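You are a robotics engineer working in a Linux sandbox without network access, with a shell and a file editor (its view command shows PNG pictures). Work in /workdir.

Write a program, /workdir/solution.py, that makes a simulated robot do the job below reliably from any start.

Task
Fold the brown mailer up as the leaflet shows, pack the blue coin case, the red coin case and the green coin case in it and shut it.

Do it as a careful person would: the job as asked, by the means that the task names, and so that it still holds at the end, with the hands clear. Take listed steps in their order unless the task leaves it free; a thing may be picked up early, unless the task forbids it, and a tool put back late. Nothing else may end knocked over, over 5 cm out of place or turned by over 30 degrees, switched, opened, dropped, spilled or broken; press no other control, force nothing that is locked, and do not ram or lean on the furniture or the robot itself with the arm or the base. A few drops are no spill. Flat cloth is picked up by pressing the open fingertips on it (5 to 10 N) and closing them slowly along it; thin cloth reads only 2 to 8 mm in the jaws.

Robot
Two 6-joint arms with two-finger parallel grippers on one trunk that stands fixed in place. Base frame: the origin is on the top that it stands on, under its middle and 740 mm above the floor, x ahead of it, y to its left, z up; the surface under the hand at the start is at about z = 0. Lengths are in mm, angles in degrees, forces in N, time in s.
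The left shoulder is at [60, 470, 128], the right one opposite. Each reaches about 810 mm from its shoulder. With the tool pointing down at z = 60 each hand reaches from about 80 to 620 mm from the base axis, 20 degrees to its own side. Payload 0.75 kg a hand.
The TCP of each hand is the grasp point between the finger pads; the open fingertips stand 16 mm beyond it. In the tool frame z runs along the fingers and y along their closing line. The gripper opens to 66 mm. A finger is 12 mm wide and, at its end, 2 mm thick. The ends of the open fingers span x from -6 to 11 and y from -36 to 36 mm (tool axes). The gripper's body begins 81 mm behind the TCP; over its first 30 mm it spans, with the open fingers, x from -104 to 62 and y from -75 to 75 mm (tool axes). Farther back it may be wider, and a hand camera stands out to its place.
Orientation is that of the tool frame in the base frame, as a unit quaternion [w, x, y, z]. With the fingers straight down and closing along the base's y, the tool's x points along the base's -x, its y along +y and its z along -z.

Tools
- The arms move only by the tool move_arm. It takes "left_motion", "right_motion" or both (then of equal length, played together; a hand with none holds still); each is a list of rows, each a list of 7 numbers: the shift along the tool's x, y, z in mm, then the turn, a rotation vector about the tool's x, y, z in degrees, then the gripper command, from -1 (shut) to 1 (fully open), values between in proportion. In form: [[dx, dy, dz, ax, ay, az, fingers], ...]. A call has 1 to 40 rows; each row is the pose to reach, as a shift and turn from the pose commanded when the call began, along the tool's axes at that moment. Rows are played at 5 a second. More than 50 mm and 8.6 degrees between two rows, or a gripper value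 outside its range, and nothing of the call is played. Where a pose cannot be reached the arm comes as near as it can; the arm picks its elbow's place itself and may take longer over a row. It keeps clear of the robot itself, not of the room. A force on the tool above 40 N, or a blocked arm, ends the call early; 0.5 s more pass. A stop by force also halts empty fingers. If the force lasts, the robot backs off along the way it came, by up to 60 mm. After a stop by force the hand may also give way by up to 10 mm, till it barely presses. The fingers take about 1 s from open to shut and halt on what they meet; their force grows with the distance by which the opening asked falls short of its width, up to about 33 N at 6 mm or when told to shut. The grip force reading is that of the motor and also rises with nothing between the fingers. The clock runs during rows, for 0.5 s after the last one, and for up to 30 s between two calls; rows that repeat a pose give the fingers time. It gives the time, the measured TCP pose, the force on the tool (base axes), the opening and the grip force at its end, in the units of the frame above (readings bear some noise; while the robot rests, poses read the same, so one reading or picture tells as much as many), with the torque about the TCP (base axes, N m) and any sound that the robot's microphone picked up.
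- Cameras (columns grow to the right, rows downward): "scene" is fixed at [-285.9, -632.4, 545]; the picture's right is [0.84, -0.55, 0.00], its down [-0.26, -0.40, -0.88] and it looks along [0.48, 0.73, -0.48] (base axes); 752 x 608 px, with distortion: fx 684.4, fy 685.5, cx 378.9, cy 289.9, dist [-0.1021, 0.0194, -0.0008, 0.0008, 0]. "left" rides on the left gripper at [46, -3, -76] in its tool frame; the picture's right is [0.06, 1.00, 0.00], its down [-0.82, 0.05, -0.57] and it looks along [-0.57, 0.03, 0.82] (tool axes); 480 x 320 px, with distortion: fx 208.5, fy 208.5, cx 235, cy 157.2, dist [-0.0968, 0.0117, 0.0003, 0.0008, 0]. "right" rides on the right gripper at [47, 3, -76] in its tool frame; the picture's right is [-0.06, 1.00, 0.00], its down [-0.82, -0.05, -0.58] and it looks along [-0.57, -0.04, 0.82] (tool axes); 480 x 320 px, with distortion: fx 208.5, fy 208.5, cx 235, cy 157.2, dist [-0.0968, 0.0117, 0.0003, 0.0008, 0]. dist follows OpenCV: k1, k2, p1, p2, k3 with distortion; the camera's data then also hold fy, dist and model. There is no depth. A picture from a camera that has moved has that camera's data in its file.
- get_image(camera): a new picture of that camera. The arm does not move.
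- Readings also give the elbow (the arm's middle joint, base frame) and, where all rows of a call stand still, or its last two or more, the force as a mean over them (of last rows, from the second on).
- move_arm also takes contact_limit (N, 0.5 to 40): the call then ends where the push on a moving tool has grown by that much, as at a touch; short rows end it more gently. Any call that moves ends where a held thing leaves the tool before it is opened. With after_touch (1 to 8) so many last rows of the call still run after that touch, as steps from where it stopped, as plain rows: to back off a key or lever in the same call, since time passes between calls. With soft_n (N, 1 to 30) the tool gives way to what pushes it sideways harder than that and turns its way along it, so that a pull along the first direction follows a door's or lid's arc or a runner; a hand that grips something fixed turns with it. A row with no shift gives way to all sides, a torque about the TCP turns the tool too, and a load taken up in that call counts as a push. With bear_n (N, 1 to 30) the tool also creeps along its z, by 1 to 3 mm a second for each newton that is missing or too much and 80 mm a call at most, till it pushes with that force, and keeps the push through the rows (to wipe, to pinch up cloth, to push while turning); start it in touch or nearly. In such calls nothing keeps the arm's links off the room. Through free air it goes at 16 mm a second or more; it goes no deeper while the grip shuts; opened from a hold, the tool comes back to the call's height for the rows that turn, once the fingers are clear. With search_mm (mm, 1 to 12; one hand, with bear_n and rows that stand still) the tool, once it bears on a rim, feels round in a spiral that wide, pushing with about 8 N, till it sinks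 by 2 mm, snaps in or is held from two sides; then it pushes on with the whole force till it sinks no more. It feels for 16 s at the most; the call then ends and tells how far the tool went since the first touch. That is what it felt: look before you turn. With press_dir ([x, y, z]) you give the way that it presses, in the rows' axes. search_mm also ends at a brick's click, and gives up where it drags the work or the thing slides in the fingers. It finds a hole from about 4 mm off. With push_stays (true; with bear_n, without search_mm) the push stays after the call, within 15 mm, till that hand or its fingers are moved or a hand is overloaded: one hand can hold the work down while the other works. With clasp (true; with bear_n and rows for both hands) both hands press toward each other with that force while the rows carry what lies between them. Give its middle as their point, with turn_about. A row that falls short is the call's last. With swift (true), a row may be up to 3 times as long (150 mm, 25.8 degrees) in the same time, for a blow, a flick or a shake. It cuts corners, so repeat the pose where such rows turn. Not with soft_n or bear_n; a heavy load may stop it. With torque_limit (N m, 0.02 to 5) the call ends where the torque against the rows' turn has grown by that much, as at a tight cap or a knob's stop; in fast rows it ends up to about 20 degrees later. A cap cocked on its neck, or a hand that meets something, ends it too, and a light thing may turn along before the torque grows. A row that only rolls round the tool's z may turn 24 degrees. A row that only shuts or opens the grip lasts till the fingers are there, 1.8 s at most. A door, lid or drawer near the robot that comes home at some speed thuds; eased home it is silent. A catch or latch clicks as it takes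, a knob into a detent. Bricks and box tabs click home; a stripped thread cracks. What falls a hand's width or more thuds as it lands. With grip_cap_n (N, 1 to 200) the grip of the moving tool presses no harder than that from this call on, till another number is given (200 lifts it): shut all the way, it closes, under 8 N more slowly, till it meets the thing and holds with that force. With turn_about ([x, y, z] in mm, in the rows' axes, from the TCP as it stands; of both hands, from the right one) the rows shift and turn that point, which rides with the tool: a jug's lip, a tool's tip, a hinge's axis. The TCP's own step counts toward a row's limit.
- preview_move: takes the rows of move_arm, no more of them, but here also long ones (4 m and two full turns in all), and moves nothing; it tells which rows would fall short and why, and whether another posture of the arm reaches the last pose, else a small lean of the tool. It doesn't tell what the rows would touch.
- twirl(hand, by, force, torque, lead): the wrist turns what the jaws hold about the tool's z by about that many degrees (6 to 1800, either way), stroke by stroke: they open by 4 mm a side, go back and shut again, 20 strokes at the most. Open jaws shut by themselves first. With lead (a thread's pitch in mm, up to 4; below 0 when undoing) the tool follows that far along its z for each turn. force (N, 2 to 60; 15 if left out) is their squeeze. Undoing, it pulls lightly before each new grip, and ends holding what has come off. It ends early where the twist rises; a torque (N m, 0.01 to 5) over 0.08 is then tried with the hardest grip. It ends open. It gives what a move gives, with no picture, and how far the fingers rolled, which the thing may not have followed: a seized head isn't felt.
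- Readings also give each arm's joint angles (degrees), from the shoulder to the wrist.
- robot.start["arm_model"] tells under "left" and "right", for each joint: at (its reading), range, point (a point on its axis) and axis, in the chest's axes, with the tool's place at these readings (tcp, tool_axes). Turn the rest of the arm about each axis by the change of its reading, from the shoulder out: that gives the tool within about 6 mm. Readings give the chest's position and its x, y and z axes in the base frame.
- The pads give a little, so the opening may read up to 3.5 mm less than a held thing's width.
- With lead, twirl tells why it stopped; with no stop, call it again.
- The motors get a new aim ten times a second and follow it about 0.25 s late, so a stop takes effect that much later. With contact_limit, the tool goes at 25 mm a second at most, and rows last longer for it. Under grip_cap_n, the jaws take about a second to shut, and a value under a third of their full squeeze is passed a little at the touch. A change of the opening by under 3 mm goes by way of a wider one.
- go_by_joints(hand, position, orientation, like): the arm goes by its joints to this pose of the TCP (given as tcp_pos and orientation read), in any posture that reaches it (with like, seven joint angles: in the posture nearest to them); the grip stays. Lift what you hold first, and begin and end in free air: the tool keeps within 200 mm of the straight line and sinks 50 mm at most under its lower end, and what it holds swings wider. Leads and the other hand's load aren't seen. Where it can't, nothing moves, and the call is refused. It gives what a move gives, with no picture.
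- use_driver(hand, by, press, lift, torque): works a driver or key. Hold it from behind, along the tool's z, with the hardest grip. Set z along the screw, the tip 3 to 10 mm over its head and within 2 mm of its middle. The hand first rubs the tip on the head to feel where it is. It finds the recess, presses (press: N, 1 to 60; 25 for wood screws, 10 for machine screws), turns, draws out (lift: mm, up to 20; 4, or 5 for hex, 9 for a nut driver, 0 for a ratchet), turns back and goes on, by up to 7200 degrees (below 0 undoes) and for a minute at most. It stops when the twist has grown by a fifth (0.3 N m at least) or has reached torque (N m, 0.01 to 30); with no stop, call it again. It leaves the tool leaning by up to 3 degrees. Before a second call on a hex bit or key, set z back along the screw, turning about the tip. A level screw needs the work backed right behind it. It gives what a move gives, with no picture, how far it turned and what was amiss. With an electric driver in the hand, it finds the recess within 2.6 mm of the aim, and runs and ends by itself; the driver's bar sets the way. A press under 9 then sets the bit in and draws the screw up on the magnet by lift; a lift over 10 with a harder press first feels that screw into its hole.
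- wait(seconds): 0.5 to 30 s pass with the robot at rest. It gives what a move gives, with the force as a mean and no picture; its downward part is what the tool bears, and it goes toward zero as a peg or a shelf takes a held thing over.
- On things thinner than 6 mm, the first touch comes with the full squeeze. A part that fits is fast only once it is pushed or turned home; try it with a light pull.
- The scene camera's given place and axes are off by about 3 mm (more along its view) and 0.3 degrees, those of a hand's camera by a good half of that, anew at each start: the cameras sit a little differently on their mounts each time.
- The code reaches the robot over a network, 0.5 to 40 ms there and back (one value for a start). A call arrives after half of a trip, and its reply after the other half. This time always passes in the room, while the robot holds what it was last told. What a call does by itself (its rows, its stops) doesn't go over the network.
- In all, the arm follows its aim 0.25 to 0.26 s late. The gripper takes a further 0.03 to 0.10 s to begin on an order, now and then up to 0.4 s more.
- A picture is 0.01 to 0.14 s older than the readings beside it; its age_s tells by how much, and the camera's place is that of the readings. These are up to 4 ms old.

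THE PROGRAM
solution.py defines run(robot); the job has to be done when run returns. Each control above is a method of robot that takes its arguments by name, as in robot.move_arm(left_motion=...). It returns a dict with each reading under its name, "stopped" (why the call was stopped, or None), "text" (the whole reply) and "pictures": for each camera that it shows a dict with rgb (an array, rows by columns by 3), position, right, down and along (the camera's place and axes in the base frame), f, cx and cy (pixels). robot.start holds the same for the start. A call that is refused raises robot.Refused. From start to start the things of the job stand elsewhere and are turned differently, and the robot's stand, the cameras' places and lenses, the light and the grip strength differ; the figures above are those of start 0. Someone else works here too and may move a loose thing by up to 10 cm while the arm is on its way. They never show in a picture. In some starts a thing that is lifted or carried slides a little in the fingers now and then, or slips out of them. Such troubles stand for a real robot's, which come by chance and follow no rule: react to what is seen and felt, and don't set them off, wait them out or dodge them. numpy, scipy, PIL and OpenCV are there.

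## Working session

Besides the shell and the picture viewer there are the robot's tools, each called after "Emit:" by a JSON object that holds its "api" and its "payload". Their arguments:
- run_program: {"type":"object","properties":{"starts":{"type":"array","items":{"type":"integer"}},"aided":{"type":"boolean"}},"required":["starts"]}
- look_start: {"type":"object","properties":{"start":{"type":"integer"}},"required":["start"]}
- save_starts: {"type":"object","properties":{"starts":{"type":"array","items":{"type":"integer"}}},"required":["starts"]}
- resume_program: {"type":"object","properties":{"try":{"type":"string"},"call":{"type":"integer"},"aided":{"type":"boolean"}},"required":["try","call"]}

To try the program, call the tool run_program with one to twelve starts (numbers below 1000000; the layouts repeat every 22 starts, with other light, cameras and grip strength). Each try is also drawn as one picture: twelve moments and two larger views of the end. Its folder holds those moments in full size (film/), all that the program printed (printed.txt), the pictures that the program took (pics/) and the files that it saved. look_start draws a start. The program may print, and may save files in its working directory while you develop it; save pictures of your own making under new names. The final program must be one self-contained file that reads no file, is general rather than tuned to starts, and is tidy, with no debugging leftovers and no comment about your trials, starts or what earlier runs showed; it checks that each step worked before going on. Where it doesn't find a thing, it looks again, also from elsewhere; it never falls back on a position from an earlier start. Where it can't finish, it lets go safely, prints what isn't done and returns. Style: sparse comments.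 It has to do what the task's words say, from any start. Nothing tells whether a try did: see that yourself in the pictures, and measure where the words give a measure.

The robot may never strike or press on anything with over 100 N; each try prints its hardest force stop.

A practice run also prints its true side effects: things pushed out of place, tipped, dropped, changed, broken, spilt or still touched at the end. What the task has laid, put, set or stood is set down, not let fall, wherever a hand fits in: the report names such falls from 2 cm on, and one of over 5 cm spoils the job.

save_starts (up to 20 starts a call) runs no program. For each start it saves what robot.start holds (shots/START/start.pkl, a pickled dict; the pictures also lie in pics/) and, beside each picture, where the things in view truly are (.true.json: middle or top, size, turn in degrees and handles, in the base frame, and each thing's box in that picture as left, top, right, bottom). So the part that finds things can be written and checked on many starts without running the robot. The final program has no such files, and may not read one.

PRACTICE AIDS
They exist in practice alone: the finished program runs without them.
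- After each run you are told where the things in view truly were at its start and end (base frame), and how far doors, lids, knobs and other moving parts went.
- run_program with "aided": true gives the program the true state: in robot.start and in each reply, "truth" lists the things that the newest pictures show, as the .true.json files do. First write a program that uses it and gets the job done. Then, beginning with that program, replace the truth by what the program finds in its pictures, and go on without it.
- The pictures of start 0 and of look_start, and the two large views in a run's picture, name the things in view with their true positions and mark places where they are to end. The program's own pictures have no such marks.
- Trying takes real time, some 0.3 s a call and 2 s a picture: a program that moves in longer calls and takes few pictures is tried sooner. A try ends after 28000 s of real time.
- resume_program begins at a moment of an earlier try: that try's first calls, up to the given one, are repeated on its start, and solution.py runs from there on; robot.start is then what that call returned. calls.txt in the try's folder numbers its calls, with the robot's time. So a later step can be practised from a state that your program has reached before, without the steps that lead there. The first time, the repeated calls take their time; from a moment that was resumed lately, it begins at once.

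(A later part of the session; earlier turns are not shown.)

```bash
cd /workdir; wc -l src/*.py; cat src/job.py
```

```text
   178 src/arm.py
   167 src/arm_old.py
    46 src/box.py
    24 src/cam.py
   111 src/dev.py
    42 src/e1.py
    32 src/e2.py
    19 src/e3.py
    29 src/e4.py
    36 src/e5.py
    15 src/e6.py
    33 src/e7.py
    19 src/e8.py
    35 src/e9.py
   292 src/eye.py
   105 src/find.py
  1006 src/job.py
   195 src/job_pry.py
    74 src/kin.py
     6 src/par.py
    13 src/paths.py
  2477 total

def knots(x, table):
    table = np.array(table, float)
    return [np.interp(x, table[:, 0], column) for column in table[:, 1:].T]

def span(a, b, step): return np.linspace(a, b, int(np.ceil(abs(b - a) / step)) + 1)

def spot(x, y, z, cam, lu, lv, gap=66): return np.array([x, y, z, cam, lu, lv, gap, 0, 0, 0], float)

def leaning(x, y, z, cam, gap=66): return spot(x, y, z, cam, *(-15 * cs(cam)), gap)

def raised(x, by): return np.r_[x[:2], x[2] + by, x[3:]]

def backed(x, by): return np.r_[x[:3] - held(*x[3:6])[:, 2] * by, x[3:]]

def opened(x, gap): return np.r_[x[:6], gap, x[7:]]

def loaded(x, force): return np.r_[x[:7], force]

def reaching(arm, x, slack=22):
    """Leans a pose toward the arm's shoulder as far as its reach requires."""
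    x, home = x.copy(), SHOULDER[arm.hand]
    way = unit((home - x[:3])[:2])
    while np.linalg.norm(backed(x, HAND + 16)[:3] - home) > UPPER + FORE - slack and np.hypot(*x[4:6]) < 53:
        x[4:6] += way
    return x

def by_finger(x, way):
    """Moves a pose so that the inner edge of the finger that lies toward this way comes to its point."""
    y = held(*x[3:6])[:, 1]
    return np.r_[x[:3] - y * np.sign(y @ way) * x[6] / 2, x[3:]]

def squared(x, way):
    """Rolls a pose until its closing line lies square to this way."""
    R = held(*x[3:6])
    return x + np.eye(len(x))[3] * np.degrees(np.arctan(-(R[:, 1] @ way) / (R[:, 0] @ way)))

PARK = {'left': spot(40, 265, 250, 60, -5, -5), 'right': spot(240, -110, 150, -60, 0, -15)}
# Where the box stands for each stage: x, y and its bearing.
STATIONS = {'back wall': (57, 197, 21), 'right back ear': (152, 193, 39), 'right wall': (146, 171, 49), 'left wall': (116, 157, 64),
            'packing': (148, 128, 61), 'wings': (226, 150, 3), 'lid': (202, 127, -20)}

class Job:
    def __init__(self, robot):
        self.robot, self.rig, self.tracker = robot, Rig(robot), Tracker()
        self.left, self.right = self.rig.left, self.rig.right
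        self.tracker.x[PLACE] = 90, 200, 0
        self.table_edge, self.tray_home = None, None
        self.creases, self.least, self.before, self.bent = {}, 0, {}, False
        self.inside, self.carried, self.case_route, self.clicks_due = {}, set(), [], 0

    @property
    def place(self): return self.tracker.x[PLACE]

    @property
    def angles(self): return self.tracker.angles(self.tracker.x)

    def at(self, u, v, z, cam, lu=0, lv=0, gap=0, side=1, place=None):
        """A pose given in the box's frame; on side -1 it is mirrored to the box's right."""
        x, y, yaw = self.place if place is None else place
        B = rz(yaw)
        return np.r_[B @ [u, side * v, z] + [x, y, 0], side * cam + yaw, B[:2, :2] @ [lu, side * lv], gap, 0, 0, 0]

    def way(self, u, v, z=0): return rz(self.place[2]) @ [u, v, z]

    def placed(self, points): return points @ rz(self.place[2]).T + [*self.place[:2], 0]

    def on(self, name, point, angles):
        """Where a point of a panel, given on the flat blank, is at these angles."""
        R, t = fold({**self.angles, **angles})[name]
        return R @ point + t

    # Looking

    def shoot(self, name): return Shot(name, self.robot.get_image(camera=name)['pictures'][name], self.rig.last)

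    def view(self, name):
        for hand in HANDS: self.tracker.expect(PLAY[hand], 0, PLAY_SPREAD)
        shot = self.shoot(name)
        return shot, self.tracker.placed(shot)

    def expect(self, spread, angles):
        for name, value in angles.items(): self.tracker.expect(ANGLE[name], value, spread)

    def loosen(self, moved):
        T = self.tracker
        T.doubt(PLACE, [moved, moved, moved / 2])
        T.expect(LEVEL, 0, [.7, .5, .5])
        for index in ANGLE.values(): T.doubt(index, .3 if abs(T.x[index]) < 3 else 1.2)
        for hand in HANDS: T.expect(PLAY[hand], 0, PLAY_SPREAD)

    def look(self, *arms, moved=1.5, guesses=([],)):
        """Updates the box's state from these hands' cameras, and from all cameras where they do not show it."""
        T, before = self.tracker, self.place
        self.loosen(moved)
        shots = [self.shoot(arm.hand) for arm in arms]
        wider = [[*guess, (PLACE, before, [7, 7, 3.5])] for guess in (*guesses, *self.guesses())]
        found = T.accept(T.best(shots, guesses)) or T.accept(T.best(shots, wider), 70)
        if not found:
            self.robot.say('      weak', T.quality)  # dev
            shots += [self.shoot(name) for name in (*HANDS, 'scene') if all(shot.name != name for shot in shots)]
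            found = any(T.accept(T.best([shot], guesses)) for shot in shots[len(arms):]) or T.locate(shots, 110, 30, guesses)
        for arm in self.left, self.right: arm.calibrate(T.x[ZERO[arm.hand]])
        self.log(found)  # dev
        if not found: raise Stuck('the mailer is out of sight')
        if np.hypot(*(self.place - before)[:2]) > 15 + 4 * moved: raise Stuck('the mailer has shifted')
        return shots[0]

    def find_box(self):
        L, T = self.left, self.tracker
        x, y, yaw = self.place
        for dx, dy, *rest in (0, 40, 250, 90, 0, -20), (40, 20, 260, 30, -18, 0), (60, -100, 260, 90, 0, -5):
            L.travel(reaching(L, spot(x + dx, min(y + dy, 260), *rest)))
            self.loosen(0)
            for name in 'front', 'back', 'lid', 'tuck': T.doubt(ANGLE[name], 4 * (self.angles['back'] > 30))
            T.x[PLACE] = *L.aim[:2] - [0, 40], yaw
            shot = self.shoot('left')
            if T.locate([shot], 130, 60, self.guesses() + [[]] * bool(self.creases)):
                self.log(True)  # dev
                return shot
        T.x[PLACE] = x, y, yaw
        raise Stuck('the mailer was not found')

    def begin(self, least, creases):
        """Notes the angles at which these creases should come to rest. Tells whether the first is still short of the least."""
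        if creases != self.creases: self.before, self.bent = self.angles, False
        self.least, self.creases = least, creases
        return self.angles[next(iter(creases))] < least

    def guesses(self):
        """The creases in hand may be as they were before, halfway, or, once they have been bent, folded."""
        def guess(share, spread):
            return [(ANGLE[name], np.interp(share ** (3 if name[0] == 'inner' else 1), [0, 1], [self.before[name], angle]), spread)
                    for name, angle in self.creases.items()]
        return [guess(1, 6)] * self.bent + [guess(0, 6), guess(.5, 16)] if self.creases else [[]]

    def dwell(self, seconds):
        """Keeps a crease bent, so that it sets."""
        self.bent = True
        self.rig.read(self.robot.wait(seconds=seconds))

    def check(self, *arms, moved=1.5):
        self.bent = True
        self.look(*arms, moved=moved, guesses=self.guesses())
        if self.begin(self.least, self.creases): raise Stuck('the crease is not folded far enough')

    # Holding and moving the box

    def hold(self, arm, pose, *via, force=20.):
        arm.travel(*via, raised(pose, 5))
        arm.press(pose[2], force)

    def let_go(self, arm):
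        if arm.bearing: arm.follow([arm.unload()], step=6)

    def pinch(self, arm, pose, least, most):
        arm.follow([opened(pose, 0)] * 2)
        if not least < arm.gap < most: raise Stuck(f'the {arm.hand} hand did not get hold')

    def astray(self, name, by=30):
        off = STATIONS[name] - self.place
        return np.hypot(*off[:2]) + 2 * abs(off[2]) > by

    def carry(self, arm, name, force=10, bow=0):
        """Carries the box that this hand has pinched to a station, and holds it down there."""
        start, goal, hand = self.place, STATIONS[name], arm.aim.copy()
        def carried(t):
            place = start + (goal - start) * t + [0, bow * np.sin(np.pi * t), 0]
            B = rz(place[2] - start[2])[:2, :2]
            return spot(*place[:2] + B @ (hand[:2] - start[:2]), hand[2] + 2, hand[3] + place[2] - start[2], *B @ hand[4:6], 0)
        if self.astray(name, 15):
            arm.follow([carried(t) for t in np.linspace(0, 1, 9)], step=10, turn=4)
            self.tracker.x[PLACE] = goal
            self.tracker.doubt(PLACE, [2.5, 2.5, 1])
        arm.follow([loaded(np.r_[arm.aim[:2], hand[2], arm.aim[3:]], [0, 0, -force])])

    def take_side(self, arm, *via):
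        """Pinches the finished side wall on this hand's side and holds the box down by it."""
        if arm.bearing: return
        u, lean, z = (-8, -36, 37) if arm is self.left else (-13, -21, 28)
        def pose(): return self.at(u, 89.9, z, 0, lean, 0, 36, SIDE[arm.hand])
        arm.travel(*via, backed(pose(), 52))
        self.look(arm)
        arm.follow([pose()], step=14)
        self.pinch(arm, arm.aim, 5, 13)
        arm.follow([loaded(np.r_[arm.aim[:2], arm.pose[2], arm.aim[3:]], [0, 0, -10])])
        self.look(arm, moved=2)

    def let_wall_go(self, arm):
        if not arm.bearing: return
        arm.follow([loaded(arm.aim, [0, 0, 0]), loaded(opened(arm.aim, 34), [0, 0, 0])])
        arm.travel(backed(arm.aim, 55))

    # The flat blank

    def survey(self):
        """Finds the blank and the table's edge; the views of the blank also calibrate the arms."""
        L, R = self.left, self.right
        L.swing(spot(90, 240, 250, 90, 0, -20))
        R.swing(PARK['right'])
        shots = [self.find_box()]
        L.travel(spot(130, 200, 200, 10, -18, 5))
        shots.append(self.look(L, moved=.5))
        L.travel(spot(230, 330, 260, 60, 0, 0))
        R.travel(spot(230, -60, 200, 10, -10, -15), spot(200, 110, 170, 10, -12, -28))
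        shots.append(self.look(R, moved=.5))
        R.travel(spot(220, 60, 190, -60, 0, -20), spot(170, 110, 170, -160, 20, -25))
        self.look(R, moved=.5)
        R.travel(spot(240, -30, 160, -110, 5, -20))
        self.table_edge = table_edge(self.tracker, shots)
        self.robot.say('      edge', self.table_edge, self.tracker.x[ZERO['left']], self.tracker.x[ZERO['right']])  # dev

    def seek_tray(self):
        for y in -70, -200, 20:
            self.right.travel(spot(290, y, 160, 10, 5, 0))
            view = self.view('right')
            place = find_tray(*view)
            self.log_tray(place)  # dev
            if place is not None: return place, bare_spot(*view, place)
        return None, None

    def slide_tray(self, goal, seen=None):
        R = self.right
        for _ in range(4):
            place, bare = seen or self.seek_tray()
            if place is None: raise Stuck('the tray was not found')
            move, seen = goal - place[:2], None
            if np.hypot(*move) < 12: return
            press = leaning(*bare, TRAY, 0, 0)
            self.hold(R, press, raised(press, 45), force=10)
            R.drag(move * .92)
            self.note('tray dragged')  # dev
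            self.let_go(R)
            R.travel(R.moved(dz=50))
        raise Stuck('the tray did not slide')

    def make_room(self):
        """Slides the cases' tray aside where it reaches into the room that the folding needs."""
        place, bare = self.seek_tray()
        excess = 0 if place is None else tray_corners(place)[:, 1].max() + 35
        if excess > 22:
            if self.tray_home is None: self.tray_home = place
            self.slide_tray(place[:2] - [0, excess], (place, bare))
        self.right.travel(spot(240, -110, 150, -150, 5, -25))

    def put_tray_back(self):
        """Pushes the shut mailer off the place where the tray stood, and slides the tray there."""
        R = self.right
        if self.tray_home is None: return
        corners = self.placed(np.array([[u, -94, 0] for u in (-57, 57)]))
        short = (tray_corners(self.tray_home)[:, 1].max() + 12 - corners[:, 1].min()) / cs(self.place[2])[0]
        def push(v, z): return self.at(0, v, z, -90, 0, -25, 60)
        self.left.travel(self.left.moved(dz=30), PARK['left'])
        R.travel(R.moved(dz=70), push(-135, 130))
        if short > 0:
            R.travel(push(-120, 28))
            R.follow([push(short - 91, 28)], step=10)
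            self.tracker.x[:2] += self.way(0, short)[:2]
            R.travel(push(-115, 35), push(-135, 130))
            self.check(R, moved=5)
        self.slide_tray(self.tray_home[:2])

    def cloth_at_tuck(self, shot):
        """The points on the tuck and just around it where the cloth lies, in the box's frame, the farthest in first."""
        cam, plan = self.tracker.placed(shot), plane(np.arange(225, 281, 2.), np.arange(-84, 85, 2.), CARD)
        red = plan[sample(cam, coloured(cam.rgb, 'red'), self.placed(plan)) > .5][:, :2]
        depth = np.array([cv2.pointPolygonTest(np.float32(PANELS['tuck'][3]), tuple(point), True) for point in red])
        return red[np.argsort(-depth)][:np.sum(depth > -7)]

    def view_cloth(self):
        self.left.travel(spot(290, 200, 205, 180, 5, 0))
        return self.view('left')

    def free_of_cloth(self):
        L, R = self.left, self.right
        L.travel(spot(self.place[0] + 35, 200, 220, 165, 12, 0))
        covered = self.cloth_at_tuck(self.look(L))
        if len(covered) > 3:
            self.draw_blank_out(covered)
            self.unhook_cloth()
            self.let_go(R)
            R.travel(backed(R.aim, 50), spot(240, -110, 150, -150, 5, -25))
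        self.push_cloth_back()

    def draw_blank_out(self, covered):
        """Holds the cloth down and draws the blank out from under it."""
        L, R = self.left, self.right
        v = min(np.clip(covered[:, 1].mean(), -45, 45), max(-75, 240 - self.at(286, 0, 0, 0)[1]))
        cloth = self.at(286, v, 3, 180, -3, 0, 66)
        grip = reaching(R, spot(self.place[0] + 85, min(self.place[1] - 15, 210), CARD, -95, -8, -15, 0))
        self.hold(L, cloth, raised(cloth, 130), raised(cloth, 35), force=8)
        self.hold(R, grip, backed(grip, 110) - [40, 90, *[0] * 8], backed(grip, 60), force=23)
        start, move = R.pose[:2], np.array([self.table_edge + 80 - self.place[0], np.clip(195 - self.place[1], 0, 25)])
        for _ in range(3):
            rest = start + move - R.pose[:2]
            if rest[0] > -8: break
            R.follow([reaching(R, np.r_[R.moved(*rest)[:4], 5, R.aim[5:]])], step=19)
        R.follow([np.r_[R.pose[:2], R.aim[2:]]])
        self.tracker.x[:2] += .7 * (R.pose[:2] - start)
        L.follow([L.moved(dx=45)], step=12)
        self.let_go(L)
        L.travel(L.moved(dz=90))

    def unhook_cloth(self):
        """Where the cloth still clings to the tuck, pinches it up and pulls it off, straight away from the hand on the blank."""
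        L, R = self.left, self.right
        for _ in range(6):
            shot, _ = self.view_cloth()
< truncated lines 332-750 >
...*(at - home).T).min() - 125, 45)
        options = []
        for turn in range(0, 360, 90 if CASES[colour][0] == CASES[colour][1] else 180):
            along = (yaw + turn - azimuth) % 360 - 360
            cam = azimuth + np.clip(along, -345, -15)
            pose = leaning(x, y, TRAY + 3, cam)
            options.append((room(pose) - abs(cam - 60) / 30 - 2 * abs(cam - azimuth - along), pose))
        return [pose for _, pose in sorted(options, key=lambda option: -option[0])]

    def straddle(self, colour, place):
        """Lowers the open fingers on either side of a case, looking on the way. Gives the case's place."""
        R, width = self.right, CASES[colour][1]
        for reach, lower in (30, 28), (4, 0):
            view = CaseView(*self.view('right'))
            edges, tint, place = view.fit(colour, TRAY, place[:2], place[2:], reach)
            self.log_case(colour, place, edges, tint)  # dev
            grip = min(self.case_grips(colour, place), key=lambda pose: abs(pose[3] - R.aim[3]))
            if edges < .55 or tint < -.05 or abs(grip[3] - R.aim[3]) > 40: raise Stuck(f'the {colour} coin case is not where it was')
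            if lower: left, right = np.clip(view.room(colour, grip) / 2, 2, 8)
            self.robot.say('      room', left, right)  # dev
            grip = opened(np.r_[grip[:2] + cs(grip[3] + 90) * (left - right) / 2, grip[2:]], width + left + right)
            R.follow([raised(grip, 28), raised(grip, lower)], step=14 if lower else 7)
        return place

    def pick(self, colour):
        """Takes hold of a coin case. Gives the way from there to the side of the box."""
        R, width = self.right, CASES[colour][1]
        def rolled(start, end, z, gap): return [leaning(225, -110, z, cam, gap) for cam in span(*np.clip([start, end], -275, 45), 25)]
        place = self.seek_case(colour)
        grip = self.case_grips(colour, place)[0]
        R.travel(*rolled(R.aim[3], grip[3], 100, 66), raised(grip, 70))
        place = self.straddle(colour, place)
        skew = (R.aim[3] - place[2] + 45) % 90 - 45
        if abs(skew) > 5:
            # The wrist cannot roll as far as the case is turned, so it first turns the case where it lies.
            turned = leaning(*R.aim[:3], R.aim[3] + 1.5 * skew, width + 12)
            self.pinch(R, R.aim, width - 5, width + 9)
            R.follow([opened(turned, 0), turned, turned, raised(turned, 28), raised(opened(turned, 66), 70)], turn=4)
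            self.straddle(colour, place + [0, 0, 1.5 * skew])
        self.pinch(R, R.aim, width - 5, width + 3)
        return [R.aim, R.moved(dz=33), *rolled(R.aim[3], 35, 40, 0), self.at(-35, -150, 45, -15, -15, 4), self.at(-20, -130, 76, -10, -15, 3)]

    def pack(self, colour, v):
        R, self.creases = self.right, {}
        self.to_packing()
        if self.inside is None: self.look_inside(colour)
        if colour in self.inside: return
        covered = sum((np.abs(points - [0, v]) < np.array(CASES[colour]) / 2 - 4).all(1).sum() for points in self.inside.values())
        floor = CARD + CASE_HEIGHT * (covered > 30)
        self.case_route = self.pick(colour) + [self.at(0, v, 76, 0, -15, 0)]
        self.inside, self.carried = None, self.carried | {colour}
        R.follow(self.case_route[1:], step=25, turn=8)
        self.note('over box')  # dev
        if R.gap < 35: raise Stuck(f'the {colour} coin case has slipped out')
        tip = R.pose
        edges, _, place = CaseView(*self.view('right')).fit(colour, tip[2] - 3, tip[:2], [self.place[2]], 20)
        slid = (place - tip[:3])[:2] @ self.way(1, 0)[:2] * (edges > .6)
        self.robot.say('      slid', round(slid, 1), round(edges, 2), R.gap)  # dev
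        down = self.at(2 - np.clip(slid, -12, 20), v, floor + 3, 0, -15, 0)
        R.follow([np.r_[down[:2], R.aim[2:]], raised(down, 5)], step=14)
        R.follow([down], step=3)
        R.follow([R.moved(gap=54)] * 2)
        self.look_inside(colour)
        if colour not in self.inside: raise Stuck(f'the {colour} coin case is not in the box')

    # The lid

    def start_wing(self, arm):
        """Bends a wing in a pinch, which keeps the lid upright: leaning, it would catch the wing on the side wall."""
        side = SIDE[arm.hand]
        def pose(angle, gap):
            lid = np.interp(angle - start, [0, 15], [self.angles['lid'], 1])
            return self.at(*self.on(('wing', 1), [113.4 + 68, 82 + 30, 1.5], {('wing', 1): angle, 'lid': lid}), 90 + angle, *30 * cs(90 + angle), gap, side)
        start = self.angles['wing', side]
        arm.travel(backed(pose(start, 40), 60))
        self.look(arm)
        arm.follow([pose(start, 40)], step=12)
        self.pinch(arm, arm.aim, .7, 5)
        arm.follow([pose(a, 0) for a in span(start, 90, 10)], turn=6)
        self.note('wing pinched', arm)  # dev
        self.dwell(1)
        arm.follow([pose(a, 0) for a in span(90, 55, 10)] + [pose(55, 40)] * 2, turn=6)
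        arm.travel(backed(arm.aim, 60))
        self.expect(6, {('wing', side): 48})

    def wing(self, arm):
        side = SIDE[arm.hand]
        def pose(angle, r=31, off=None):
            lid, away, gap, lu, lv = knots(angle, [(0, 2, 5, 0, 15, 58), (45, 8, 4, 30, 8, 62), (90, 5, 1, 60, 0, 65), (125, 0, 0, 42, 0, 66), (160, 0, 0, 16, 0, 67), (168, 0, 0, 10, 0, 67)])
            tip = self.on(('wing', 1), [113.4 + 54, 82 + r, -(off or away)], {('wing', 1): angle, 'lid': self.angles['lid'] + lid})
            return by_finger(self.at(*tip, 90, lu, lv, gap, side), self.way(-1, 0))
        if self.angles['wing', side] < 35: self.start_wing(arm)
        arm.travel(backed(pose(20, 70, 16), 30), pose(20, 70, 16))
        self.look(arm)
        arm.follow([pose(20, off=16)] + [pose(a) for a in span(20, 90, 10)], step=10)
        self.note('wing 90', arm)  # dev
        if np.linalg.norm(arm.miss) > 8: raise Stuck('the wing is caught')
        arm.follow([pose(a) for a in span(90, 168, 10)], step=8)
        self.dwell(4)
        arm.follow([pose(a) for a in span(168, 105, 5)] + [backed(pose(105), 16)], step=4)
        arm.travel(backed(arm.aim, 60), self.at(-20, 105, 175, 142, -8, 10, 66, side))
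        self.expect(3, {'lid': 7})
        self.check(arm, moved=4)

    def left_wing(self):
        self.begin(80, {('wing', 1): 96})
        self.take_side(self.right)
        self.carry(self.right, 'wings')
        self.left.travel(self.at(-20, 140, 240, 75, 10, 5), self.at(60, 165, 215, 90, 5, 25))
        self.wing(self.left)

    def hold_left_wall(self):
        self.take_side(self.left, self.at(-20, 160, 150, 60, 0, 25, 36), self.at(-45, 110, 100, 10, -25, 0, 36))

    def right_wing(self):
        L, R = self.left, self.right
        self.begin(80, {('wing', -1): 96})
        self.hold_left_wall()
        self.let_wall_go(R)
        if self.astray('wings'): self.carry(L, 'wings')
        R.travel(self.at(-20, 170, 120, 45, -5, 30, 0, -1), self.at(50, 180, 170, 90, 5, 35, 40, -1))
        self.wing(R)

    def back_the_box(self):
        """Sets the right hand behind the back wall, so that the box cannot slide or tip while the lid is worked."""
        L, R = self.left, self.right
        if R.aim[2] < 60: return
        R.travel(self.at(70, 200, 130, 130, 25, 40, 50, -1))
        if self.astray('lid'):
            self.hold_left_wall()
            self.carry(L, 'lid')
        R.travel(reaching(R, self.at(130, -110, 90, -180, 45, -20, 50), 6))
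        self.look(R)
        stop = self.at(*self.on('back', [55.5 + 36, -14, -8], {}), -186, 47, -14, 50)
        R.follow([squared(reaching(R, stop + np.r_[self.way(off, 0, off / 3), np.zeros(7)], 6), self.way(1, 0)) for off in (25, 0)], step=12)
        if L.bearing:
            self.let_wall_go(L)
            L.travel(self.at(-70, 110, 170, 30, -25, 0, 40))

    def tuck(self):
        L = self.left
        if not self.begin(35, {'tuck': 54}): return
        self.back_the_box()
        def pose(angle, gap, r=20):
            lid = np.interp(angle, [50, 100], [self.angles['lid'], 3])
            tip = self.on('tuck', [221.1 + r, 0, 1.5], {'tuck': angle, 'lid': lid})
            return self.at(*tip, 90, 90 - self.angles['back'] - lid - angle, 4, gap)
        start = max(0, self.angles['tuck'] - 5)
        L.travel(self.at(-30, 40, 260, 90, -10, 4, 40), pose(start, 40, 75))
        self.look(L)
        L.follow([pose(start, 40)], step=12)
        self.pinch(L, L.aim, .7, 5)
        L.follow([pose(a, 0) for a in span(start, 100, 10)], turn=6)
        self.dwell(2)
        self.note('tuck held', L)  # dev
        L.follow([pose(a, 0) for a in span(100, 60, 10)], turn=6)
        L.follow([pose(60, 40), pose(60, 40), pose(60, 40, 80)], step=14)
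        self.check(L)

    def lid_pose(self, r, total, lean, gap, force):
        """A pose that presses on the lid this far from its hinge, when it has turned by this total from flat."""
        return loaded(self.at(*self.on('lid', [113.4 + r, 0, 0], {'back': 88, 'lid': total - 88}), 90, lean, 4, gap), [0, 0, -force])

    def lower_lid(self):
        """Draws the lid down with one fingertip on the tuck, which it bends in behind the front wall, and the other over the lid."""
        L, R = self.left, self.right
        def pose(k, off=1):
            back, lid, tuck, give, lean = knots(k, [(0, now['back'], 0, now['tuck'] + 2, 0, 25), (1, 88, 25, 86, 5, 10), (2, 88, 46, 98, 8, 4), (3, 88, 57, 104, 9, 8),
                                                    (4, 88, 59, 120, 9, 8), (5, 88, 72, 117, 9, -5), (6, 88, 80, 102, 3, -14)])
            tip = self.on('tuck', [221.1 + 26, 0, -off], {'tuck': tuck, 'lid': max(lid, now['lid']), 'back': back}) + [give, 0, 0]
            return by_finger(self.at(*tip, 90, min(lean, 35 - now['lid'] * .7), 4, 66), self.way(-1, 0))
        def on_lid(total, lean, force): return by_finger(self.lid_pose(51, total, lean, 66, force), self.way(1, 0))
        self.back_the_box()
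        now = self.angles
        L.travel(self.at(-30, 0, 250, 90, -10, 4, 66), pose(0, 25))
        self.look(L, R)
        now, self.bent = self.angles, True
        L.follow([pose(k) for k in span(0, 3, .2)], step=7, turn=4)
        self.note('k3', L)  # dev
        L.follow([pose(k) for k in span(3, 5, .2)], step=5, turn=4)
        self.note('entered', L)  # dev
        if L.miss[2] > 7: raise Stuck('the tuck has met the front wall')
        L.follow([pose(k) for k in span(5, 6, .2)], step=7, turn=4)
        self.note('lowered', L)  # dev
        if L.miss[2] > 9: raise Stuck('the tuck does not go in')
        L.follow([on_lid(168, -8, 3), on_lid(174, -1, 5), on_lid(179, 4, 6)], step=4, turn=3)
        self.note('pressed', L)  # dev
        self.dwell(3)
        L.follow([raised(L.unload(), 32)], step=10)

    def press_lid(self):
        """Presses the lid home near its front edge, and feels that it is down."""
        L = self.left
        L.travel(raised(self.lid_pose(86, 160, 0, 0, 0), 18))
        L.follow([self.lid_pose(86, total, 0, 0, force) for total, force in ((160, 1), (174, 3), (179, 3))], step=7)
        self.note('home', L)  # dev
        if L.miss[2] > 8: raise Stuck('the lid does not go down')
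        self.dwell(5)
        L.follow([raised(L.unload(), 6)], step=4)
        L.travel(self.at(-30, 20, 175, 90, -5, 8, 66))

    def view_lid(self): self.left.travel(self.at(-15, 135, 165, 90, 0, 20, 66), self.at(-15, 135, 120, 90, 0, 27, 66))

    def shut_lid(self):
        L, R = self.left, self.right
        self.begin(84, {'lid': 92, 'tuck': 90})
        if self.bent:
            self.view_lid()
            self.look(L, moved=4, guesses=[*self.guesses(), [(ANGLE['lid'], 72, 6), (ANGLE['tuck'], 100, 6)]])
            L.travel(L.moved(dz=110))
        if self.angles['back'] + self.angles['lid'] < 156 or self.angles['tuck'] < 70: self.lower_lid()
        self.press_lid()
        if R.aim[2] < 60: R.travel(backed(R.aim, 50))
        self.view_lid()
        self.dwell(4)
        self.expect(3, {'back': 88, ('wing', 1): 95, ('wing', -1): 95})
        self.check(L, moved=3)
        L.travel(L.moved(dz=45))

    # Trouble

    def put_case_back(self):
        R, route = self.right, self.case_route
        if R.aim[6] or R.gap < 35 or not route: return
        nearest = np.argmin([np.linalg.norm((x - R.aim)[:4]) for x in route])
        R.follow([np.r_[R.aim[:2], route[nearest][2], R.aim[3:]], *route[nearest::-1]], step=14)

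    def back_off(self, arm):
        eased = spot(*arm.pose, min(max(arm.aim[6], arm.gap + 20), 66))
        arm.follow([eased] * 3)
        arm.follow([reaching(arm, backed(eased, 60))])

    def park(self, arm):
        park = PARK[arm.hand]
        if arm is self.left: arm.travel(reaching(arm, np.r_[arm.aim[:2], park[2], arm.aim[3], park[4:]]))
        else: arm.travel(np.r_[park[:3], np.clip(arm.aim[3], -270, 35), park[4:]])

    def withdraw(self):
        """Lets go of all that is held and takes both hands clear."""
        L, R = self.left, self.right
        for move in (self.put_case_back, lambda: self.back_off(R), lambda: self.back_off(L), lambda: self.park(R), lambda: R.swing(PARK['right']),
                     lambda: self.park(L), lambda: L.swing(PARK['left'])):
            try:
                move()
            except (Stuck, self.robot.Refused) as trouble:
                print(f'While withdrawing, {trouble}.')
        self.case_route = []

    def attempt(self, step, tries=4):
        for again in range(tries):
            try:
                if again and self.table_edge is not None:
                    self.find_box()
                    self.left.travel(PARK['left'])
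                step()
                return True
            except (Stuck, self.robot.Refused) as trouble:
                print(f'Letting go: {trouble}.')
                self.trouble(trouble)  # dev
                self.withdraw()
        return False

    def steps(self):
        return {'finding the mailer': self.survey, 'making room': self.make_room, 'freeing it of the cloth': self.free_of_cloth,
                'front wall': self.front_wall, 'back wall': self.press_back,
                'right back ear': self.right_back_ear, 'upright back wall': self.straighten_back, 'right front ear': self.right_front_ear, 'right wall': self.right_wall,
                'left back ear': self.left_back_ear, 'left front ear': self.left_front_ear, 'left wall': self.left_wall,
                'blue coin case': lambda: self.pack('blue', 27), 'red coin case': lambda: self.pack('red', -27), 'green coin case': lambda: self.pack('green', 0),
                'left wing': self.left_wing, 'right wing': self.right_wing, 'tuck': self.tuck, 'shutting the lid': self.shut_lid,
                'putting the tray back': self.put_tray_back}

def run(robot):
    job = Job(robot)
    steps = job.steps()
    for name in list(steps):
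        if not job.attempt(steps[name]):
            print('Not done:', ', '.join(steps))
            return
        del steps[name]
    print('The mailer is folded, packed and shut.')
```

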